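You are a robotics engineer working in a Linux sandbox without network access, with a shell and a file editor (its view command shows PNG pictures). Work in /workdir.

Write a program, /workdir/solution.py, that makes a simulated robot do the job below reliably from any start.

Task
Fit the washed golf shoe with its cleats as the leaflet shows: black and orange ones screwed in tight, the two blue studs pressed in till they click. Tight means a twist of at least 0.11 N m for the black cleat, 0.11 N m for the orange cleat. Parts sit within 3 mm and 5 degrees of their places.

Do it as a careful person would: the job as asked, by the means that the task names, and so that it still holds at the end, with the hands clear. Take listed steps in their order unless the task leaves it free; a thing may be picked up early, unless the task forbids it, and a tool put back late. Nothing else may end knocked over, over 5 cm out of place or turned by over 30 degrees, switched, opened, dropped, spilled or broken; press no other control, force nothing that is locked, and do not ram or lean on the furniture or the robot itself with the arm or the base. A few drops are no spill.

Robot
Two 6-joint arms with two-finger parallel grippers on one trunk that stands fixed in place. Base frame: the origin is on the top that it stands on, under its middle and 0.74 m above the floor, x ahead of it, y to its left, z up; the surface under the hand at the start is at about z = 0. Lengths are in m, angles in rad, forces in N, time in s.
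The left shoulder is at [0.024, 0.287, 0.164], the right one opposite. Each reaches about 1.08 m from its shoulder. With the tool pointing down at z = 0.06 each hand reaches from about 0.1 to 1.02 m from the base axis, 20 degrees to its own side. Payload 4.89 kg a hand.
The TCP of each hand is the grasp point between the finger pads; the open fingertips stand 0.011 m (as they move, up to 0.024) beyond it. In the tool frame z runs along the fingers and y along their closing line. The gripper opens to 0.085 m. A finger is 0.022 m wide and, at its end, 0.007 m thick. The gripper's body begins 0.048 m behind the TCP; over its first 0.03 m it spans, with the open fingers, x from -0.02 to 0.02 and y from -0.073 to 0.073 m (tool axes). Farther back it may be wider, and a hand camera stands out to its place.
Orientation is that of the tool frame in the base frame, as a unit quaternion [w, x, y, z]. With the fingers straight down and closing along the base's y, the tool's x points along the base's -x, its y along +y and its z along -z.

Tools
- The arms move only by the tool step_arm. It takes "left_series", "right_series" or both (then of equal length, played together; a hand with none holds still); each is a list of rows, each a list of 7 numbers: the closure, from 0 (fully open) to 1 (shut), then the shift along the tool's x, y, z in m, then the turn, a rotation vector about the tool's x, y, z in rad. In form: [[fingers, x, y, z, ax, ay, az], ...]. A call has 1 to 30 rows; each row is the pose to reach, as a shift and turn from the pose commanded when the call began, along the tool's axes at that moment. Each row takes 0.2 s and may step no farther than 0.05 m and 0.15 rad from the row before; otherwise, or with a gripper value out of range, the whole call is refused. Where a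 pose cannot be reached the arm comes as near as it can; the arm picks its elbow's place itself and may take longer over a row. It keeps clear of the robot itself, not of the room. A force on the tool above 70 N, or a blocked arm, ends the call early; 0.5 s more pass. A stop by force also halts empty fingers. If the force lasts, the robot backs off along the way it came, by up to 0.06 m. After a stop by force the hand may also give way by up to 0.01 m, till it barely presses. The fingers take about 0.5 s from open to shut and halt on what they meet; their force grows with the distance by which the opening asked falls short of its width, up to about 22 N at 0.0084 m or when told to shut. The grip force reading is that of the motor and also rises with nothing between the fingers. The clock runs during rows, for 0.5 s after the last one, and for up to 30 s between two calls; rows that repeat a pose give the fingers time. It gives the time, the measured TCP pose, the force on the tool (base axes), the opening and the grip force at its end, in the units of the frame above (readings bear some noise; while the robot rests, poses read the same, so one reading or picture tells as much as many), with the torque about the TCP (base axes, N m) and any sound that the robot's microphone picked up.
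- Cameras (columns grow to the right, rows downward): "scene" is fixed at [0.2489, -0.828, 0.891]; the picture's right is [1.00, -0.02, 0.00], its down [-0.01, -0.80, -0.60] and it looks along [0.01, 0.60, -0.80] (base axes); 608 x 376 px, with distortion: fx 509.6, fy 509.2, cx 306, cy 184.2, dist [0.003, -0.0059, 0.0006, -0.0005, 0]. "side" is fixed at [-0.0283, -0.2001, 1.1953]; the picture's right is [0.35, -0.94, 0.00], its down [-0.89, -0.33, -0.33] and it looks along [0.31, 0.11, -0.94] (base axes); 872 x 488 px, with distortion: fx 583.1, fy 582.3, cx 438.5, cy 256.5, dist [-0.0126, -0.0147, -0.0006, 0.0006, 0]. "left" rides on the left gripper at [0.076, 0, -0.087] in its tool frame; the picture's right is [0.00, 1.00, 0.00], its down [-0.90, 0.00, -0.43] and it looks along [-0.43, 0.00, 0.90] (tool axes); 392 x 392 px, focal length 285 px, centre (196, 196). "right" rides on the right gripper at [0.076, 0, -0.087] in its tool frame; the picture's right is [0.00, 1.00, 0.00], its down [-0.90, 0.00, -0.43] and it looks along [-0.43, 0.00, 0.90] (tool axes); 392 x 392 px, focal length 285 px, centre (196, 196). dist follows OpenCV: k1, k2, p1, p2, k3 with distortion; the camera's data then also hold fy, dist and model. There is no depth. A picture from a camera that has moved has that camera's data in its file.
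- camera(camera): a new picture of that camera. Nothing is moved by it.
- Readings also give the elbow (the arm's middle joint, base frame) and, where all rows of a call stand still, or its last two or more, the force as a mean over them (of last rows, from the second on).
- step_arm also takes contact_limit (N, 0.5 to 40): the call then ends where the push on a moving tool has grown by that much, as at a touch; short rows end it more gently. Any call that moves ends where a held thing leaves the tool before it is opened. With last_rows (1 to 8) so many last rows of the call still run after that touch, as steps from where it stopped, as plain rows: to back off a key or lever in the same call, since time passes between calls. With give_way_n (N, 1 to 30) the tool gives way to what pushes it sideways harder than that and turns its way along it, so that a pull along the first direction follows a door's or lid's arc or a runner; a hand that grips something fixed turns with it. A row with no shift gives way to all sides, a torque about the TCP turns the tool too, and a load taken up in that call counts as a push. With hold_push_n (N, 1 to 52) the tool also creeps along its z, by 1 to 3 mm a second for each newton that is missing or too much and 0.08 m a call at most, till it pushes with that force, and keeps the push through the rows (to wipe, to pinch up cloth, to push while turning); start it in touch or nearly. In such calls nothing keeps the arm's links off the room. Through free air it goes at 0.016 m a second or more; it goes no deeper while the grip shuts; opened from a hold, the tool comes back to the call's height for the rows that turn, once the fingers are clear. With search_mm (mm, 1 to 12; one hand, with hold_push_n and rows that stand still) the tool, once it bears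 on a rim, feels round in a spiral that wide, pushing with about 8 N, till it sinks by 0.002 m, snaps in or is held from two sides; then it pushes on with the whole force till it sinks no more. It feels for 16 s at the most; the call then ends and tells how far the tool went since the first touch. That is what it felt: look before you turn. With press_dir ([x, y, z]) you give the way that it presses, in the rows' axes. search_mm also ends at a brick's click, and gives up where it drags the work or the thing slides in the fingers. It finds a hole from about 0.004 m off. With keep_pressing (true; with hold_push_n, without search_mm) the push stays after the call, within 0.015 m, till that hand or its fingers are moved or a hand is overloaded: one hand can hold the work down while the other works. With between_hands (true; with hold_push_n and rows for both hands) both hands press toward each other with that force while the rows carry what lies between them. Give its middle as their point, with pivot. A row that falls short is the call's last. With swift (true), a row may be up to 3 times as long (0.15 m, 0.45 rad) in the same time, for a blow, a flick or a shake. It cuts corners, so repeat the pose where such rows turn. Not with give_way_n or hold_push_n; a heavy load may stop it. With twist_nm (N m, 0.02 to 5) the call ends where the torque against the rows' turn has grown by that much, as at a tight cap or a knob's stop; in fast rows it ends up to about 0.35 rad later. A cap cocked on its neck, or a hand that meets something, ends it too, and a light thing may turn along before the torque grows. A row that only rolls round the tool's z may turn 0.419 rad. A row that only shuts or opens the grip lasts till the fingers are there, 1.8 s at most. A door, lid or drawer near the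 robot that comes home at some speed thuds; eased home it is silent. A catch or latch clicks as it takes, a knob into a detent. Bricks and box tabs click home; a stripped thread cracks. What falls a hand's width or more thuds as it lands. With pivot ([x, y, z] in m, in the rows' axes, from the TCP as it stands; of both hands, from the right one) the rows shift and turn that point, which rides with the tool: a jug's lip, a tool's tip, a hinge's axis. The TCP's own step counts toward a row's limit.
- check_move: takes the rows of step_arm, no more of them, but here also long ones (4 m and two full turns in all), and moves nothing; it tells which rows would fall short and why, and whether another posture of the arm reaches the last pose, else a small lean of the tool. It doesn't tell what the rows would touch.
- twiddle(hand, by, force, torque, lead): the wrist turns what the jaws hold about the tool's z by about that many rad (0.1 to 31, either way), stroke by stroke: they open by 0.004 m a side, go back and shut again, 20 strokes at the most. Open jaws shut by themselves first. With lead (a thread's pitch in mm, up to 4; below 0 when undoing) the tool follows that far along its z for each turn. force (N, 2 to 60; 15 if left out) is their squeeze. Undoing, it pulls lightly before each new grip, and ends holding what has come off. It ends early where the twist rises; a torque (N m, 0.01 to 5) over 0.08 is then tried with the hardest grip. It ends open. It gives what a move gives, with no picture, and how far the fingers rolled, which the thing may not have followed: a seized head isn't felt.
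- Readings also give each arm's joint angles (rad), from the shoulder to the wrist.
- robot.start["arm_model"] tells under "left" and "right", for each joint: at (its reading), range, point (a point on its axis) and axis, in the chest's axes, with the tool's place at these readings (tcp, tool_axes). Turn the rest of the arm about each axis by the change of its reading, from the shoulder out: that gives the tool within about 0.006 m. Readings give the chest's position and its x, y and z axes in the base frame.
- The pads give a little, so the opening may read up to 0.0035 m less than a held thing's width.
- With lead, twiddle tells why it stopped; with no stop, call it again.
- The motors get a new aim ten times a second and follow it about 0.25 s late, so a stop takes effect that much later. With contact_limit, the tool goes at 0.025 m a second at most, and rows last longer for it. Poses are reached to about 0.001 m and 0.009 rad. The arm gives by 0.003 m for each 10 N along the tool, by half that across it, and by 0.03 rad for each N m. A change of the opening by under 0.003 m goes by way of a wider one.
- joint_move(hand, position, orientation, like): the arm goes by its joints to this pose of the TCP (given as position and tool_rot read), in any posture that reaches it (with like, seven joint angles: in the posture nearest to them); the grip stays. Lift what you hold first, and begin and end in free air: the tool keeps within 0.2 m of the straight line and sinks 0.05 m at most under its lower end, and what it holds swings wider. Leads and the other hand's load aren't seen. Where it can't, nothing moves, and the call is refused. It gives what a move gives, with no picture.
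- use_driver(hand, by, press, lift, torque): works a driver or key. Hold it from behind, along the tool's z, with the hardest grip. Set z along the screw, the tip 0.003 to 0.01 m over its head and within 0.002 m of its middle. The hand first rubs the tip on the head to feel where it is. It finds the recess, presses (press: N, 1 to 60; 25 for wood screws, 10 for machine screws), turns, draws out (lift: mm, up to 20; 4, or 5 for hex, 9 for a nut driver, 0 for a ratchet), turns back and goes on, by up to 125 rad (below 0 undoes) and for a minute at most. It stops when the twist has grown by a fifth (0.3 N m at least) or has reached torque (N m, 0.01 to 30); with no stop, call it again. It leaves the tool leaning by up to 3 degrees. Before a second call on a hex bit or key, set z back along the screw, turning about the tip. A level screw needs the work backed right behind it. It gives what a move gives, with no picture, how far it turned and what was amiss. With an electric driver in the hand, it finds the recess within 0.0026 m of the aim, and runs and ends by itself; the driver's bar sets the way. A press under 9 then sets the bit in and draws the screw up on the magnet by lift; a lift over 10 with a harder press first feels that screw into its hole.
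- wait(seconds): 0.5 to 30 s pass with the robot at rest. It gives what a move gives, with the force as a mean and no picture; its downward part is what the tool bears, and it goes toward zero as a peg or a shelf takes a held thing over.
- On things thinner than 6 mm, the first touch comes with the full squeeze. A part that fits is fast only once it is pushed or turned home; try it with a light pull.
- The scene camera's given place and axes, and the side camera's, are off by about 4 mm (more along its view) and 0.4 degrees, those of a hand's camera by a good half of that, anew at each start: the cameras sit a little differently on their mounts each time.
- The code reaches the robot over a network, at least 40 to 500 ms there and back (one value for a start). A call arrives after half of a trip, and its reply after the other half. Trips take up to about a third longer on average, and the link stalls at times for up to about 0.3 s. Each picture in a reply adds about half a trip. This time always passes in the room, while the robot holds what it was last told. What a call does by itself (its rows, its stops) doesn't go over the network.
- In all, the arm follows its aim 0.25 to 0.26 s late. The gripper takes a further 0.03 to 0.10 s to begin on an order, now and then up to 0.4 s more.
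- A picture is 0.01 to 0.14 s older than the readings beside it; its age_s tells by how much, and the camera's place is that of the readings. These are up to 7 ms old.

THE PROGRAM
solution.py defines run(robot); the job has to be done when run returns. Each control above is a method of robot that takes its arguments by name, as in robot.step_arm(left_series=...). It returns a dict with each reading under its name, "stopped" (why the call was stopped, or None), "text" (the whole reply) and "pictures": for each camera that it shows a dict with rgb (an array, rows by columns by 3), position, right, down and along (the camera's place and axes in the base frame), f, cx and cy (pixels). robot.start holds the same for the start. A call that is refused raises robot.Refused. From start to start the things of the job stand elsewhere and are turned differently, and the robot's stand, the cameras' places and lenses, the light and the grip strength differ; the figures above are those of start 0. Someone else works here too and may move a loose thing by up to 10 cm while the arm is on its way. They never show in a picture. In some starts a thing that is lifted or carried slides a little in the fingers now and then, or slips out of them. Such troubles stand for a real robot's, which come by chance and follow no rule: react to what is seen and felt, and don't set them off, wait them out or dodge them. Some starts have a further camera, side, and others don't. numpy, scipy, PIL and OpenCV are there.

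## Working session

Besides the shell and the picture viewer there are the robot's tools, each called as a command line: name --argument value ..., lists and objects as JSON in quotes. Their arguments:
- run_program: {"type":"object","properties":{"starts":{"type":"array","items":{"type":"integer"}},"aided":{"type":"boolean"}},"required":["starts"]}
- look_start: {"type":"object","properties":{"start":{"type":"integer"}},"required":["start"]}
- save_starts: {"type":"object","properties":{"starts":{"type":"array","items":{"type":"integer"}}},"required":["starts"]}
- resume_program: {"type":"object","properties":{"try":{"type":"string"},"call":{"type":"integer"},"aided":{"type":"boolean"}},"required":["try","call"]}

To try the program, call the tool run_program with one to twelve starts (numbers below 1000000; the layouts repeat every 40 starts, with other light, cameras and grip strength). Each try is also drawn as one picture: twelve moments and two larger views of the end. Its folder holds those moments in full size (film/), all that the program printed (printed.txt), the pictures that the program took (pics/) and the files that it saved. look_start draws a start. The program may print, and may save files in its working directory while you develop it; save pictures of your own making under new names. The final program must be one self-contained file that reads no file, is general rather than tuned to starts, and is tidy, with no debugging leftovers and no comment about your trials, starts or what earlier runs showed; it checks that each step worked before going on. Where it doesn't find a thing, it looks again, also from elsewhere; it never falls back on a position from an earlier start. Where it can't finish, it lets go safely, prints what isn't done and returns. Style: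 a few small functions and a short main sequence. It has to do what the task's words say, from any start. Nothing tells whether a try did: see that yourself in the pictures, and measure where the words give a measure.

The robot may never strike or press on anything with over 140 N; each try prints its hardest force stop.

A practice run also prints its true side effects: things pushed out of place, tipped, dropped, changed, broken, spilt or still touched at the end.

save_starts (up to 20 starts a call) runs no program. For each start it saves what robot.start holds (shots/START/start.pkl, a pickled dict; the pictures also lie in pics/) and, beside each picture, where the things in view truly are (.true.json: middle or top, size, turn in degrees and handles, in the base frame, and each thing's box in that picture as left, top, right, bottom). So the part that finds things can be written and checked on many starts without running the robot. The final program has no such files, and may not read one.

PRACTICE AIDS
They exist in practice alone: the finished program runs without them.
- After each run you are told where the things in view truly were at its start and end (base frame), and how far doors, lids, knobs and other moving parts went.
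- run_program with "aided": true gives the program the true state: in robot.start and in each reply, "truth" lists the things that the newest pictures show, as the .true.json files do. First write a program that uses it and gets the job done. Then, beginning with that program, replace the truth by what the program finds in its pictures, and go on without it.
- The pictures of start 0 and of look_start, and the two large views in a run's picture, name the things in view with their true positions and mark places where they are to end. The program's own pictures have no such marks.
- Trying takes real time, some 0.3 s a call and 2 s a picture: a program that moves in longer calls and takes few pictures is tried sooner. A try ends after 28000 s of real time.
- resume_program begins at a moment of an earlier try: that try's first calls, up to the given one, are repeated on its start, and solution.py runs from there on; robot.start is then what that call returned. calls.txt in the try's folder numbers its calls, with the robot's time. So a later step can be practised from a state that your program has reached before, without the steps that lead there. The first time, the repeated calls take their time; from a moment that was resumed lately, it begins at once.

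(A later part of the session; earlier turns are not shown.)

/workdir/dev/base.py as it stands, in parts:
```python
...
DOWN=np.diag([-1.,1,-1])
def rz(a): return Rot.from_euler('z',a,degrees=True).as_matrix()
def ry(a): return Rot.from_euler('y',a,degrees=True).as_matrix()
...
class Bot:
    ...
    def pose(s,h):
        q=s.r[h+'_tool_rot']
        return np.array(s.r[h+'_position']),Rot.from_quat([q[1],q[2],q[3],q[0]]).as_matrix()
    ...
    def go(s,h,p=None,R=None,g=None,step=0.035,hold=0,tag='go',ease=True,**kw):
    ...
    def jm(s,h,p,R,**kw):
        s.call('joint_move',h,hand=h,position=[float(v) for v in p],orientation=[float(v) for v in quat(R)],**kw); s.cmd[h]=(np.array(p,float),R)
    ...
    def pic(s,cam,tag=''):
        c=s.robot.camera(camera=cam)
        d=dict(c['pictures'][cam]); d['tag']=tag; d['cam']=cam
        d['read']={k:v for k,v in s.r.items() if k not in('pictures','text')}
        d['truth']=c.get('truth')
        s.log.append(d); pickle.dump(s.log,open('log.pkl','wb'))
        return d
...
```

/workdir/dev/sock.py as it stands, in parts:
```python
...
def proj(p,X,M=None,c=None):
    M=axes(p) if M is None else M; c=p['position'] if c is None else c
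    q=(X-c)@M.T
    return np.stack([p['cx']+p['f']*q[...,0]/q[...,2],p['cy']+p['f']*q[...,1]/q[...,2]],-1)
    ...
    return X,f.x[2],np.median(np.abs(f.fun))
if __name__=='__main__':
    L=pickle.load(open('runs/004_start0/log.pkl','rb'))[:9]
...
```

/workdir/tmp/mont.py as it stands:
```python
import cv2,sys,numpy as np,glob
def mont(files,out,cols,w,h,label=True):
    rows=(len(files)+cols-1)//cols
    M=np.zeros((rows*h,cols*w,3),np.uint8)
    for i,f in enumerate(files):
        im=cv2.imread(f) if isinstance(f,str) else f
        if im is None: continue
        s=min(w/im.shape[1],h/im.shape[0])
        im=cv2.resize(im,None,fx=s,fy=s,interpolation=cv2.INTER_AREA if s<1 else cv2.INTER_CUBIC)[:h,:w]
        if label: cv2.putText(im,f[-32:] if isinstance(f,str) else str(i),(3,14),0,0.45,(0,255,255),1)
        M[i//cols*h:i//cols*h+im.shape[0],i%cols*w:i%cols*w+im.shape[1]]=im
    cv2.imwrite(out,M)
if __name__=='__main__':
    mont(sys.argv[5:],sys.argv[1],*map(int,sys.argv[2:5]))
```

run_program --starts '[3,12,23,38,39,19,34,2]' --aided true

```text
start 3: the program ran to its end; ended at 9 s after 6 calls; force stops 0; side effects: none; picture: runs/014_start3/film.png
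truly, at the start (base frame, m): black cleat middle [0.461, 0.072, 0.01], turned 36.0 degrees; black cleat middle [0.392, 0.231, 0.01], turned 77.0 degrees; black cleat middle [0.407, -0.089, 0.01], turned 85.0 degrees; black cleat middle [0.317, -0.215, 0.011], turned 119.0 degrees; orange cleat middle [0.174, -0.042, 0.01], turned 35.0 degrees; orange cleat middle [0.256, -0.063, 0.01], turned -176.0 degrees; blue push-in stud middle [0.437, 0.297, 0.009], turned 118.0 degrees; blue push-in stud middle [0.158, -0.195, 0.009], turned -158.0 degrees; golf shoe middle [0.308, 0.019, 0.105], turned -90.0 degrees; leaflet middle [0.553, -0.364, 0.133], turned -79.0 degrees
truly, at the end (base frame, m): black cleat middle [0.461, 0.072, 0.01], turned 36.0 degrees; black cleat middle [0.392, 0.231, 0.01], turned 77.0 degrees; black cleat middle [0.407, -0.089, 0.01], turned 85.0 degrees; black cleat middle [0.317, -0.215, 0.011], turned 119.0 degrees; orange cleat middle [0.174, -0.042, 0.01], turned 35.0 degrees; orange cleat middle [0.256, -0.063, 0.01], turned -176.0 degrees; blue push-in stud middle [0.437, 0.297, 0.009], turned 118.0 degrees; blue push-in stud middle [0.158, -0.195, 0.009], turned -158.0 degrees; stud rack middle [0.298, -0.28, 0.007], turned -70.0 degrees; golf shoe middle [0.308, 0.019, 0.105], turned -90.0 degrees; leaflet middle [0.553, -0.364, 0.133], turned -79.0 degrees
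go 3.6 0.3498 0.5995 0.4202 F 0.1 0.1 -0.6 T 0.0 0.04 0.01 o 0.0853 0.0
go 6.0 0.3172 -0.2156 0.3499 F 1.0 0.4 0.2 T 0.0 0.0 -0.02 o 0.0851 0.1
go 8.2 0.3468 -0.214 0.1892 F 0.9 -0.2 -0.8 T -0.04 -0.01 -0.03 o 0.0851 0.0

start 12: the program ran to its end; ended at 10 s after 6 calls; force stops 0; side effects: none; picture: runs/014_start12/film.png
truly, at the start (base frame, m): black cleat middle [0.133, 0.275, 0.01], turned -115.0 degrees; black cleat middle [0.197, 0.037, 0.01], turned -30.0 degrees; black cleat middle [0.153, -0.229, 0.01], turned -172.0 degrees; black cleat middle [0.203, -0.214, 0.01], turned -79.0 degrees; orange cleat middle [0.297, 0.13, 0.011], turned -67.0 degrees; orange cleat middle [0.403, -0.126, 0.01], turned -146.0 degrees; blue push-in stud middle [0.247, -0.101, 0.009], turned -61.0 degrees; blue push-in stud middle [0.14, -0.191, 0.009], turned -175.0 degrees; leaflet middle [0.577, -0.344, 0.133], turned -87.0 degrees; golf shoe middle [0.308, -0.081, 0.105], turned -90.0 degrees; cleat rack middle [0.288, 0.185, 0.007], turned -90.0 degrees; shoelace carton middle [0.618, 0.49, 0.03], turned -97.0 degrees
truly, at the end (base frame, m): black cleat middle [0.133, 0.275, 0.01], turned -115.0 degrees; black cleat middle [0.197, 0.037, 0.01], turned -30.0 degrees; black cleat middle [0.153, -0.229, 0.01], turned -172.0 degrees; black cleat middle [0.203, -0.214, 0.01], turned -79.0 degrees; orange cleat middle [0.297, 0.13, 0.011], turned -67.0 degrees; orange cleat middle [0.403, -0.126, 0.01], turned -146.0 degrees; blue push-in stud middle [0.247, -0.101, 0.009], turned -61.0 degrees; blue push-in stud middle [0.14, -0.191, 0.009], turned -175.0 degrees; cleat rack middle [0.288, 0.185, 0.007], turned -90.0 degrees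; golf shoe middle [0.308, -0.081, 0.105], turned -90.0 degrees
go 3.9 0.3496 -0.5986 0.421 F -1.5 -0.9 0.9 T -0.03 0.0 0.0 o 0.0853 0.1
go 6.6 0.2966 0.1304 0.3496 F 0.4 -0.8 0.0 T 0.04 -0.03 0.02 o 0.0852 0.0
go 8.9 0.3272 0.1293 0.1904 F -0.6 0.3 -1.0 T 0.0 -0.04 0.02 o 0.0852 0.0

start 23: the program ran to its end; ended at 9 s after 6 calls; force stops 0; side effects: none; picture: runs/014_start23/film.png
truly, at the start (base frame, m): black cleat middle [0.191, 0.184, 0.01], turned 97.0 degrees; black cleat middle [0.393, 0.293, 0.01], turned -133.0 degrees; black cleat middle [0.203, -0.002, 0.01], turned 105.0 degrees; black cleat middle [0.34, -0.099, 0.01], turned 33.0 degrees; orange cleat middle [0.48, 0.073, 0.01], turned 19.0 degrees; orange cleat middle [0.294, -0.317, 0.01], turned 121.0 degrees; blue push-in stud middle [0.223, 0.092, 0.009], turned -164.0 degrees; blue push-in stud middle [0.227, -0.308, 0.008], turned -20.0 degrees; golf shoe middle [0.308, 0.019, 0.105], turned -90.0 degrees; leaflet middle [0.592, -0.185, 0.133], turned -90.0 degrees; shoelace carton middle [0.618, 0.59, 0.03], turned -97.0 degrees
truly, at the end (base frame, m): black cleat middle [0.191, 0.184, 0.01], turned 97.0 degrees; black cleat middle [0.393, 0.293, 0.01], turned -133.0 degrees; black cleat middle [0.203, -0.002, 0.01], turned 105.0 degrees; black cleat middle [0.34, -0.099, 0.01], turned 33.0 degrees; orange cleat middle [0.48, 0.073, 0.01], turned 19.0 degrees; orange cleat middle [0.294, -0.317, 0.01], turned 121.0 degrees; blue push-in stud middle [0.223, 0.092, 0.009], turned -164.0 degrees; blue push-in stud middle [0.227, -0.308, 0.008], turned -20.0 degrees; stud rack middle [0.184, -0.261, 0.007], turned -76.0 degrees; golf shoe middle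 [0.308, 0.019, 0.105], turned -90.0 degrees; leaflet middle [0.592, -0.185, 0.133], turned -90.0 degrees
go 2.6 0.3498 0.5992 0.4203 F 0.4 0.3 0.1 T -0.02 -0.01 -0.04 o 0.0853 0.1
go 5.9 0.2261 -0.3083 0.35 F 0.0 -0.1 0.1 T 0.0 -0.01 0.01 o 0.0853 0.1
go 8.2 0.2578 -0.3055 0.1922 F 0.1 0.1 0.2 T 0.03 0.0 0.01 o 0.0853 0.0

start 38: the program ran to its end; ended at 11 s after 6 calls; force stops 0; side effects: none; picture: runs/014_start38/film.png
truly, at the start (base frame, m): black cleat middle [0.131, -0.025, 0.01], turned 134.0 degrees; black cleat middle [0.177, 0.058, 0.01], turned 41.0 degrees; black cleat middle [-0.004, -0.212, 0.01], turned -72.0 degrees; black cleat middle [0.316, -0.317, 0.01], turned 105.0 degrees; orange cleat middle [0.213, 0.242, 0.011], turned 80.0 degrees; orange cleat middle [0.212, -0.115, 0.01], turned -67.0 degrees; blue push-in stud middle [0.377, 0.299, 0.009], turned -150.0 degrees; blue push-in stud middle [0.105, -0.211, 0.009], turned 89.0 degrees; golf shoe middle [0.258, 0.019, 0.105], turned -90.0 degrees; shoelace carton middle [0.568, 0.59, 0.03], turned -97.0 degrees
truly, at the end (base frame, m): black cleat middle [0.131, -0.025, 0.01], turned 134.0 degrees; black cleat middle [0.177, 0.058, 0.01], turned 41.0 degrees; black cleat middle [-0.004, -0.212, 0.01], turned -72.0 degrees; black cleat middle [0.316, -0.317, 0.01], turned 105.0 degrees; orange cleat middle [0.213, 0.242, 0.011], turned 80.0 degrees; orange cleat middle [0.212, -0.115, 0.01], turned -67.0 degrees; blue push-in stud middle [0.377, 0.299, 0.009], turned -150.0 degrees; blue push-in stud middle [0.105, -0.211, 0.009], turned 89.0 degrees; cleat rack middle [0.268, 0.245, 0.007], turned -93.0 degrees; golf shoe middle [0.258, 0.019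, 0.105], turned -90.0 degrees; leaflet middle [0.497, -0.386, 0.133], turned -98.0 degrees
go 4.4 0.3504 -0.6001 0.42 F 0.2 -0.3 -1.0 T -0.02 -0.01 0.01 o 0.0853 0.2
go 8.0 0.2126 0.2417 0.3507 F 0.2 -0.1 -0.1 T 0.0 -0.02 0.0 o 0.0853 0.0
go 10.1 0.2427 0.2425 0.1903 F 0.0 0.8 0.5 T -0.05 0.0 -0.03 o 0.0853 0.2

start 39: the program ran to its end; ended at 8 s after 6 calls; force stops 0; side effects: none; picture: runs/014_start39/film.png
truly, at the start (base frame, m): black cleat middle [0.27, 0.018, 0.01], turned 105.0 degrees; black cleat middle [0.137, 0.13, 0.01], turned -66.0 degrees; black cleat middle [0.328, 0.031, 0.01], turned 31.0 degrees; black cleat middle [0.223, -0.035, 0.011], turned 75.0 degrees; orange cleat middle [0.265, 0.458, 0.01], turned 78.0 degrees; orange cleat middle [0.118, -0.197, 0.01], turned -144.0 degrees; blue push-in stud middle [0.203, 0.04, 0.009], turned 145.0 degrees; blue push-in stud middle [0.269, -0.268, 0.009], turned -175.0 degrees; golf shoe middle [0.258, 0.069, 0.105], turned -90.0 degrees; leaflet middle [0.486, -0.168, 0.133], turned -84.0 degrees; shoelace carton middle [0.568, 0.64, 0.03], turned -97.0 degrees; stud rack middle [0.227, -0.092, 0.007], turned -71.0 degrees
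truly, at the end (base frame, m): black cleat middle [0.27, 0.018, 0.01], turned 105.0 degrees; black cleat middle [0.137, 0.13, 0.01], turned -66.0 degrees; black cleat middle [0.328, 0.031, 0.01], turned 31.0 degrees; black cleat middle [0.223, -0.035, 0.011], turned 75.0 degrees; orange cleat middle [0.265, 0.458, 0.01], turned 78.0 degrees; orange cleat middle [0.118, -0.197, 0.01], turned -144.0 degrees; blue push-in stud middle [0.203, 0.04, 0.009], turned 145.0 degrees; blue push-in stud middle [0.269, -0.268, 0.009], turned -175.0 degrees; golf shoe middle [0.258, 0.069, 0.105], turned -90.0 degrees; stud rack middle [0.227, -0.092, 0.007], turned -71.0 degrees; leaflet middle [0.486, -0.168, 0.133], turned -84.0 degrees; cleat rack middle [0.238, 0.335, 0.007], turned -90.0 degrees; shoelace carton middle [0.568, 0.64, 0.03], turned -97.0 degrees
go 1.9 0.3506 0.6007 0.4205 F -0.5 -1.1 0.3 T -0.03 -0.04 0.03 o 0.0849 0.0
go 4.2 0.2229 -0.0345 0.3489 F 0.1 -0.3 0.6 T -0.04 0.01 0.0 o 0.0852 0.1
go 6.6 0.2531 -0.0346 0.1902 F -0.3 -0.3 -1.0 T 0.0 0.0 0.02 o 0.0852 0.1

start 19: the program ran to its end; ended at 10 s after 6 calls; force stops 0; side effects: none; picture: runs/014_start19/film.png
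truly, at the start (base frame, m): black cleat middle [0.427, 0.24, 0.011], turned 90.0 degrees; black cleat middle [0.443, -0.012, 0.01], turned -17.0 degrees; black cleat middle [0.24, -0.163, 0.01], turned 93.0 degrees; black cleat middle [0.342, -0.056, 0.01], turned -128.0 degrees; orange cleat middle [0.131, 0.174, 0.01], turned -129.0 degrees; orange cleat middle [0.269, -0.068, 0.01], turned 102.0 degrees; blue push-in stud middle [0.225, 0.124, 0.009], turned 126.0 degrees; blue push-in stud middle [0.194, -0.081, 0.009], turned -136.0 degrees; golf shoe middle [0.308, 0.019, 0.105], turned -90.0 degrees; leaflet middle [0.501, -0.391, 0.133], turned -99.0 degrees
truly, at the end (base frame, m): black cleat middle [0.427, 0.24, 0.011], turned 90.0 degrees; black cleat middle [0.443, -0.012, 0.01], turned -17.0 degrees; black cleat middle [0.24, -0.163, 0.01], turned 93.0 degrees; black cleat middle [0.342, -0.056, 0.01], turned -128.0 degrees; orange cleat middle [0.131, 0.174, 0.01], turned -129.0 degrees; orange cleat middle [0.269, -0.068, 0.01], turned 102.0 degrees; blue push-in stud middle [0.194, -0.081, 0.009], turned -136.0 degrees; cleat rack middle [0.362, 0.247, 0.007], turned -128.0 degrees; golf shoe middle [0.308, 0.019, 0.105], turned -90.0 degrees; shoelace carton middle [0.618, 0.59, 0.03], turned -97.0 degrees; leaflet middle [0.501, -0.391, 0.133], turned -99.0 degrees
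go 4.5 0.3492 -0.6 0.4203 F -0.2 0.8 -0.5 T -0.02 0.02 0.01 o 0.0853 0.0
go 6.7 0.4284 0.2394 0.3504 F 0.4 0.6 -0.3 T 0.0 0.03 0.02 o 0.0851 0.1
go 9.0 0.4555 0.2419 0.1897 F -0.6 0.1 -0.2 T -0.04 0.0 -0.01 o 0.0851 0.1

start 34: the program ran to its end; ended at 11 s after 6 calls; force stops 0; side effects: none; picture: runs/014_start34/film.png
truly, at the start (base frame, m): black cleat middle [0.151, 0.01, 0.01], turned -1.0 degrees; black cleat middle [0.088, 0.148, 0.01], turned 169.0 degrees; black cleat middle [0.18, -0.2, 0.011], turned -30.0 degrees; black cleat middle [0.408, -0.009, 0.01], turned -50.0 degrees; orange cleat middle [0.094, 0.061, 0.01], turned -153.0 degrees; orange cleat middle [0.162, -0.106, 0.01], turned 30.0 degrees; blue push-in stud middle [0.235, -0.117, 0.009], turned 166.0 degrees; blue push-in stud middle [0.279, -0.21, 0.009], turned -36.0 degrees; golf shoe middle [0.258, -0.031, 0.105], turned -90.0 degrees; leaflet middle [0.496, -0.426, 0.133], turned -87.0 degrees
truly, at the end (base frame, m): black cleat middle [0.151, 0.01, 0.01], turned -1.0 degrees; black cleat middle [0.088, 0.148, 0.01], turned 169.0 degrees; black cleat middle [0.18, -0.2, 0.011], turned -30.0 degrees; black cleat middle [0.408, -0.009, 0.01], turned -50.0 degrees; orange cleat middle [0.094, 0.061, 0.01], turned -153.0 degrees; orange cleat middle [0.162, -0.106, 0.01], turned 30.0 degrees; blue push-in stud middle [0.235, -0.117, 0.009], turned 166.0 degrees; blue push-in stud middle [0.279, -0.21, 0.009], turned -36.0 degrees; golf shoe middle [0.258, -0.031, 0.105], turned -90.0 degrees; stud rack middle [0.123, -0.213, 0.007], turned -57.0 degrees; leaflet middle [0.496, -0.426, 0.133], turned -87.0 degrees
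go 4.3 0.3499 0.5989 0.4206 F 0.4 0.5 0.4 T 0.02 0.0 0.03 o 0.085 0.1
go 7.5 0.1805 -0.201 0.3499 F -0.7 -0.9 0.4 T 0.01 0.0 0.01 o 0.0853 0.0
go 9.8 0.2109 -0.1989 0.1911 F 0.0 -0.1 0.0 T 0.0 0.03 0.01 o 0.0853 0.1

start 2: the program ran to its end; ended at 5 s after 6 calls; force stops 0; side effects: none; picture: runs/014_start2/film.png
truly, at the start (base frame, m): black cleat middle [0.332, 0.377, 0.01], turned -104.0 degrees; black cleat middle [0.4, 0.185, 0.01], turned -72.0 degrees; black cleat middle [0.369, -0.26, 0.01], turned -177.0 degrees; black cleat middle [0.3, -0.064, 0.01], turned 155.0 degrees; orange cleat middle [0.476, 0.306, 0.01], turned -39.0 degrees; orange cleat middle [0.382, -0.313, 0.01], turned -7.0 degrees; blue push-in stud middle [0.143, 0.247, 0.009], turned 147.0 degrees; blue push-in stud middle [0.405, 0.033, 0.009], turned -139.0 degrees; golf shoe middle [0.308, 0.069, 0.105], turned -90.0 degrees; shoelace carton middle [0.618, 0.64, 0.03], turned -97.0 degrees
truly, at the end (base frame, m): black cleat middle [0.332, 0.377, 0.01], turned -104.0 degrees; black cleat middle [0.4, 0.185, 0.01], turned -72.0 degrees; black cleat middle [0.369, -0.26, 0.01], turned -177.0 degrees; black cleat middle [0.3, -0.064, 0.01], turned 155.0 degrees; orange cleat middle [0.476, 0.306, 0.01], turned -39.0 degrees; orange cleat middle [0.382, -0.313, 0.01], turned -7.0 degrees; blue push-in stud middle [0.143, 0.247, 0.009], turned 147.0 degrees; blue push-in stud middle [0.405, 0.033, 0.009], turned -139.0 degrees; golf shoe middle [0.308, 0.069, 0.105], turned -90.0 degrees; cleat rack middle [0.182, 0.301, 0.007], turned -124.0 degrees
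go 2.4 0.3502 0.6 0.4198 F -0.6 -0.8 0.3 T -0.02 -0.03 -0.03 o 0.0852 0.2
go 4.2 0.2642 0.1377 0.3905 F -0.7 0.1 0.7 T 0.02 -0.01 -0.02 o 0.0852 0.0 right hand out of reach, approached as far as the arm can: row 6 (row 6: the arm would meet the other arm; short by 0.033 m and 0.0 rad)
go 5.0 0.2635 0.139 0.3887 F -0.5 1.2 -0.8 T -0.01 -0.02 -0.03 o 0.0852 0.0 right hand out of reach, approached as far as the arm can: row 1 (row 1: the arm would meet the other arm; short by 0.028 m and 0.0 rad)
```

```bash
cd /workdir; python3 - <<'E'
import cv2,sys,glob,pickle
sys.path.insert(0,'tmp')
from mont import mont
ims=[]
for s in(3,12,23,38,39,19,34,2):
    L=pickle.load(open(f'runs/014_start{s}/log.pkl','rb'))
    ims.append(L[0]['rgb'][20:200,106:286,::-1].copy() if s!=2 else L[0]['rgb'][...,::-1].copy())
mont(ims,'tmp/m.png',4,400,400)
E
```

```text
(no output)
```

View /workdir/tmp/m.png

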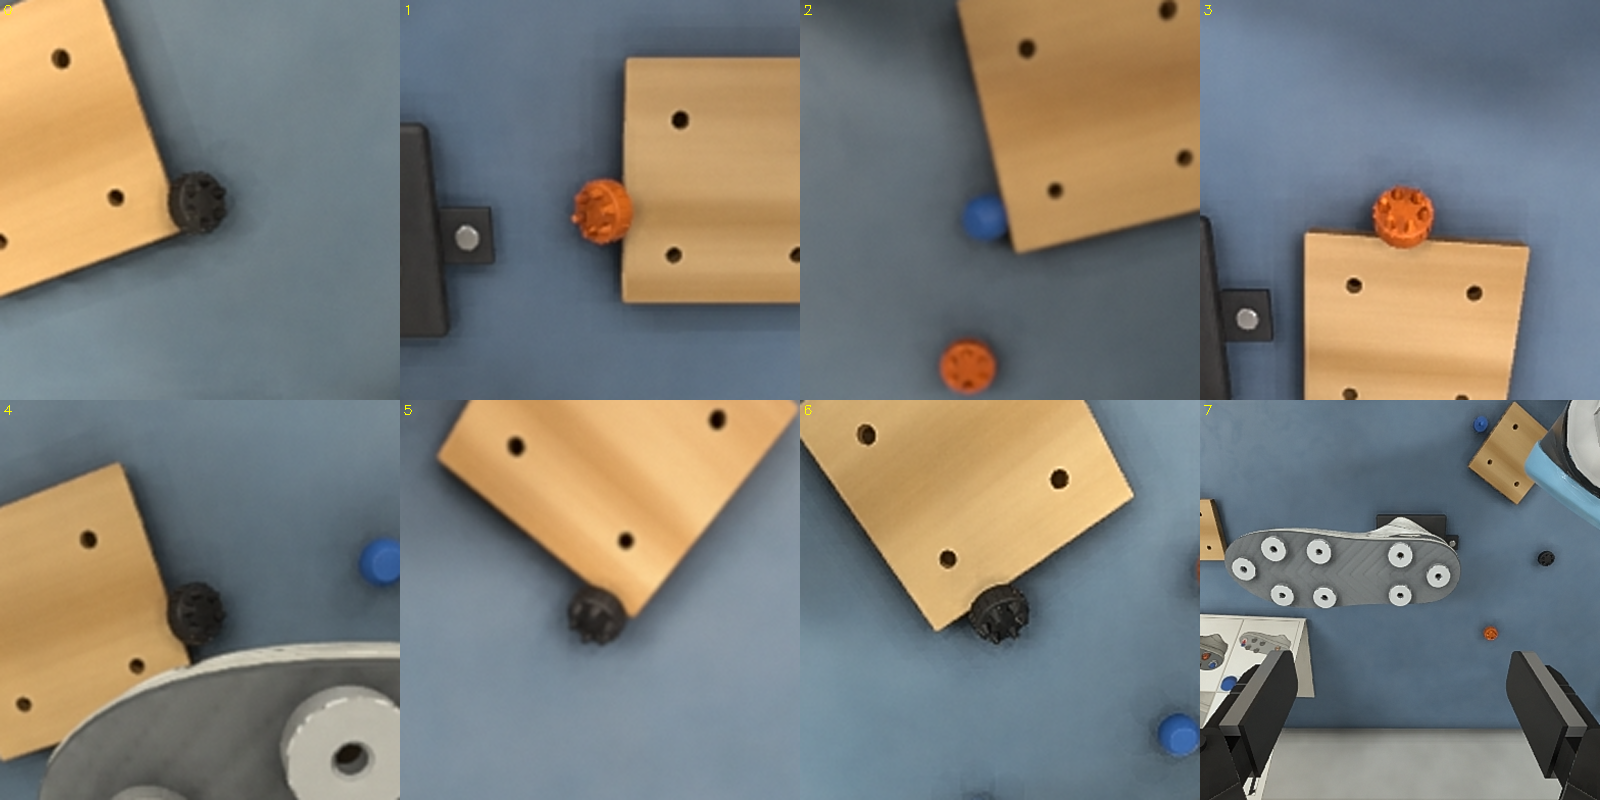

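```bash
cd /workdir; cat > dev/e9.py <<'E'
def run(robot):
    b=Bot(robot)
    b.go('right',[0.35,-0.6,0.42]); h='left'
    def view(yaw,lean,p,tag):
        R=rz(yaw)@ry(-lean)@DOWN
        b.go(h,[*b.pose(h)[0][:2],0.33]); b.go(h,[p[0],p[1],0.33],R); b.go(h,p,R); b.pic(h,tag)
    view(-90,45,[0.308,0.16,0.07],'heel')
    view(-135,45,[0.42,0.09,0.07],'q')
    view(-170,45,[0.42,-0.02,0.07],'side')
    view(-170,45,[0.41,-0.13,0.07],'side2')
    view(-170,30,[0.30,0.0,0.30],'post')
    view(-120,40,[0.25,0.25,0.30],'post')
    view(-70,40,[0.50,0.0,0.20],'leaflet')
    b.go(h,[0.4,0.3,0.33]); b.go(h,[0.4,0.45,0.4],DOWN)
    h='right'
    view(0,45,[0.21,-0.17,0.07],'side3')
    view(80,45,[0.30,-0.30,0.07],'toe')
    b.go(h,[0.35,-0.25,0.33]); b.go(h,[0.35,-0.2,0.35],DOWN,g=0.5)
    R=np.array([[0,0,1.],[-1,0,0],[0,-1,0]]).T
    b.jm('left',[0.32,0.05,0.40],R); b.pic('left','hand'); 
    b.go(h,[0.35,-0.2,0.35],rz(-90)@DOWN); b.pic('left','hand2')
E
cat dev/base.py dev/e9.py > solution.py
```

```text
(no output)
```

run_program --starts '[0]'

```text
start 0: the program ran to its end; ended at 92 s after 45 calls; force stops 0; side effects: none; picture: runs/015_start0/film.png
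truly, at the start (base frame, m): black cleat middle [0.404, 0.033, 0.01], turned -85.0 degrees; black cleat middle [0.415, 0.302, 0.01], turned -26.0 degrees; black cleat middle [0.205, -0.201, 0.01], turned 10.0 degrees; black cleat middle [0.373, -0.406, 0.01], turned 133.0 degrees; orange cleat middle [0.111, 0.217, 0.01], turned -65.0 degrees; orange cleat middle [0.211, -0.475, 0.01], turned 89.0 degrees; blue push-in stud middle [0.195, -0.066, 0.009], turned 167.0 degrees; blue push-in stud middle [0.389, -0.06, 0.009], turned 161.0 degrees; leaflet middle [0.583, -0.313, 0.133], turned -79.0 degrees; golf shoe middle [0.308, -0.081, 0.105], turned -90.0 degrees; cleat rack middle [0.288, 0.185, 0.007], turned -90.0 degrees
truly, at the end (base frame, m): black cleat middle [0.404, 0.033, 0.01], turned -85.0 degrees; black cleat middle [0.415, 0.302, 0.01], turned -26.0 degrees; black cleat middle [0.205, -0.201, 0.01], turned 10.0 degrees; black cleat middle [0.373, -0.406, 0.01], turned 133.0 degrees; orange cleat middle [0.111, 0.217, 0.01], turned -65.0 degrees; orange cleat middle [0.211, -0.475, 0.01], turned 89.0 degrees; blue push-in stud middle [0.195, -0.066, 0.009], turned 167.0 degrees; blue push-in stud middle [0.389, -0.06, 0.009], turned 161.0 degrees; golf shoe middle [0.308, -0.081, 0.105], turned -90.0 degrees; stud rack middle [0.288, -0.345, 0.007], turned -90.0 degrees; leaflet middle [0.619, -0.308, 0.133], turned -88.0 degrees; cleat rack middle [0.288, 0.185, 0.007], turned -90.0 degrees
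0.5 -0.9 T -0.01 -0.03 0.02 o 0.0854 0.0
go 31.4 0.4202 -0.0192 0.0686 F 0.1 -0.3 -0.2 T 0.0 -0.01 0.0 o 0.0854 0.1
go 35.0 0.4205 -0.0201 0.3315 F -0.7 0.7 -0.3 T 0.01 -0.04 0.06 o 0.0854 0.2
go 37.2 0.4085 -0.1307 0.3308 F -0.7 -0.5 0.5 T 0.02 0.02 0.0 o 0.0854 0.0
go 40.3 0.4126 -0.1296 0.0679 F -1.0 -0.6 1.0 T -0.01 -0.16 0.0 o 0.0854 0.0
go 43.9 0.4123 -0.1297 0.3302 F -0.3 -0.6 0.7 T 0.03 -0.02 0.01 o 0.0854 0.0
go 46.4 0.299 -0.001 0.3293 F 0.1 -0.6 0.1 T 0.01 0.02 -0.02 o 0.0854 0.0
go 47.5 0.2978 -0.0011 0.2994 F -0.8 -0.2 -0.5 T 0.02 -0.07 0.0 o 0.0854 0.0
go 49.1 0.2985 0.0003 0.3316 F -0.2 0.0 -0.3 T 0.0 -0.01 -0.02 o 0.0854 0.0
go 52.4 0.2535 0.25 0.3293 F 0.4 0.0 -0.1 T -0.03 -0.02 0.03 o 0.0854 0.0
go 53.4 0.2501 0.2508 0.2996 F 0.4 -0.2 0.2 T -0.02 0.02 0.04 o 0.0854 0.0
go 55.0 0.2497 0.2508 0.3303 F 0.4 0.4 -0.3 T -0.01 -0.01 -0.03 o 0.0854 0.2
go 58.6 0.4987 -0.0011 0.3302 F 0.4 0.6 -0.4 T 0.0 0.01 -0.02 o 0.0854 0.1
go 61.0 0.5015 -0.0017 0.2005 F 0.7 0.5 -0.2 T -0.01 -0.03 0.02 o 0.0854 0.0
go 65.0 0.3977 0.3006 0.329 F 0.0 0.0 0.6 T 0.01 -0.02 0.01 o 0.0854 0.0
go 69.1 0.3992 0.4512 0.3986 F 0.7 -0.4 0.3 T 0.0 -0.02 0.0 o 0.0854 0.0
go 71.2 0.3497 -0.5995 0.3298 F -0.1 0.3 0.2 T 0.0 0.0 0.01 o 0.0853 0.1
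go 73.2 0.2921 -0.4221 0.3324 F 0.2 -0.2 -0.1 T 0.0 -0.02 0.04 o 0.0853 0.1 right hand out of reach, approached as far as the arm can: row 6 (row 6: the arm would meet the robot's body; short by 0.02 m and 0.035 rad)
go 74.3 0.2922 -0.4224 0.3324 F -0.4 -0.5 0.5 T -0.01 -0.02 0.04 o 0.0853 0.0 right hand out of reach, approached as far as the arm can: row 1 (row 1: the arm would meet the robot's body; short by 0.033 m and 0.035 rad)
go 75.9 0.2932 -0.4225 0.3291 F -0.4 -0.1 0.4 T 0.0 -0.01 0.02 o 0.0853 0.0
go 76.9 0.293 -0.4217 0.3291 F -0.1 -0.3 -0.1 T 0.02 -0.01 0.0 o 0.0853 0.0 right hand out of reach, approached as far as the arm can: row 1 (row 1: the arm would meet the robot's body; short by 0.009 m and 0.105 rad)
go 78.0 0.293 -0.4218 0.3291 F -1.1 0.1 -0.5 T 0.02 0.0 0.02 o 0.0853 0.1 right hand out of reach, approached as far as the arm can: row 1 (row 1: the arm would meet the robot's body; short by 0.02 m and 0.105 rad)
go 81.2 0.3512 -0.2492 0.3284 F 0.6 -0.3 -0.1 T 0.0 -0.03 0.04 o 0.0853 0.0
go 83.3 0.3497 -0.1991 0.35 F -0.9 -0.4 0.4 T 0.01 0.03 0.01 o 0.0425 0.0
joint_move 86.1 0.32 0.0501 0.4003 F -0.2 -0.7 -0.4 T -0.01 0.02 0.04 o 0.0854 0.1
go 91.1 0.3504 -0.2006 0.35 F 0.3 -0.1 0.6 T 0.02 -0.03 -0.01 o 0.0425 0.1
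```

```bash
cd /workdir; python3 - <<'E'
import cv2,sys,glob,pickle
sys.path.insert(0,'tmp')
from mont import mont
L=pickle.load(open('runs/015_start0/log.pkl','rb'))
ims=[l['rgb'][...,::-1].copy() for l in L]
mont(ims,'tmp/m.png',4,392,392)
E
```

```text
(no output)
```

View /workdir/tmp/m.png

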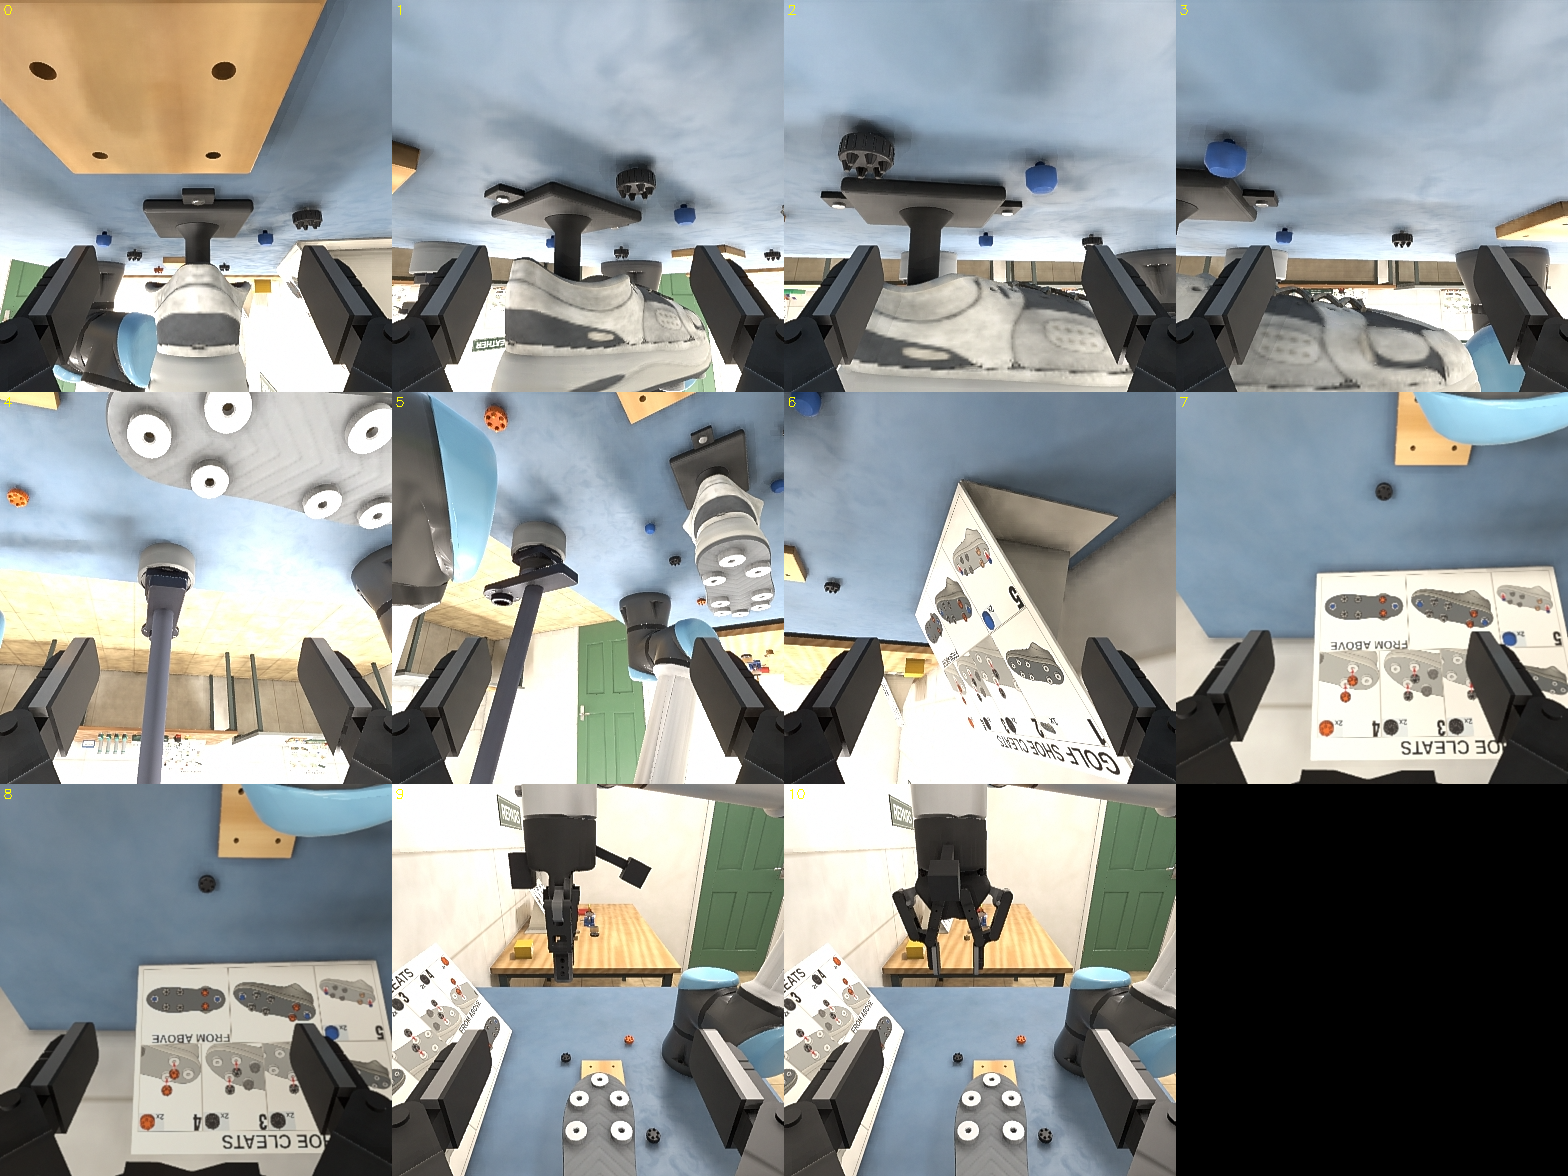

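```bash
cd /workdir; cat > dev/rect.py <<'E'
import sys; sys.path.insert(0,'dev')
from sock import *
def rect(p,o,a,b,ar,br,s,step=0.02):
    A=np.arange(ar[0],ar[1],s); B=np.arange(br[1],br[0],-s)
    X=np.array(o)+A[None,:,None]*np.array(a)+B[:,None,None]*np.array(b)
    uv=(proj(p,X)-.5).astype(np.float32)
    im=cv2.remap(p['rgb'][...,::-1].copy(),uv[...,0],uv[...,1],cv2.INTER_CUBIC)
    ov=im.copy()
    for v in np.arange(np.ceil(ar[0]/step),ar[1]/step)*step:
        c=int((v-ar[0])/s); cv2.line(ov,(c,0),(c,9999),(0,0,255),1); cv2.putText(im,'%d'%round(v*1000),(c+1,10),0,0.33,(0,255,255),1);cv2.putText(ov,'%d'%round(v*1000),(c+1,10),0,0.33,(0,0,0),1)
    for v in np.arange(np.ceil(br[0]/step),br[1]/step)*step:
        c=int((br[1]-v)/s); cv2.line(ov,(0,c),(9999,c),(0,0,255),1); cv2.putText(ov,'%d'%round(v*1000),(1,c-1),0,0.33,(0,0,0),1);cv2.putText(im,'%d'%round(v*1000),(1,c-1),0,0.33,(0,0,0),1)
    return cv2.addWeighted(im,0.6,ov,0.4,0)
def pack(rows,out):
    W=max(sum(i.shape[1] for i in r) for r in rows); R=[]
    for r in rows:
        H=max(i.shape[0] for i in r); x=np.hstack([np.pad(i,((0,H-i.shape[0]),(0,0),(0,0))) for i in r]); R.append(np.pad(x,((0,0),(0,W-x.shape[1]),(0,0))))
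    cv2.imwrite(out,np.vstack(R))
if __name__=='__main__':
    L=pickle.load(open('runs/015_start0/log.pkl','rb'))
    X,Y,Z=np.eye(3)
    pack([[rect(L[9],[0.35,-0.2,0.35],-X,Z,(-0.07,0.11),(-0.04,0.18),0.0005),rect(L[10],[0.35,-0.2,0.35],-X,Z,(-0.09,0.09),(-0.04,0.18),0.0005),rect(L[5],[0,0,0],X,Z,(-0.16,0.12),(-0.02,0.44),0.001,0.04),rect(L[4],[0,0,0],Y,Z,(-0.1,0.1),(-0.02,0.44),0.001,0.04),rect(L[0],[0.308,0.0,0],X,Z,(-0.08,0.08),(-0.02,0.18),0.0005)],
          [rect(L[2],[0.306,0.0325,0],Y,Z,(-0.18,0.08),(-0.02,0.16),0.0005),rect(L[3],[0.304,0.0325,0],Y,Z,(-0.28,-0.04),(-0.02,0.16),0.0005),rect(L[5],[0.3077,0.0325,0.005],X,Y,(-0.08,0.08),(-0.12,0.07),0.0005)]],'tmp/m.png')
E
python3 dev/rect.py
```

```text
(no output)
```

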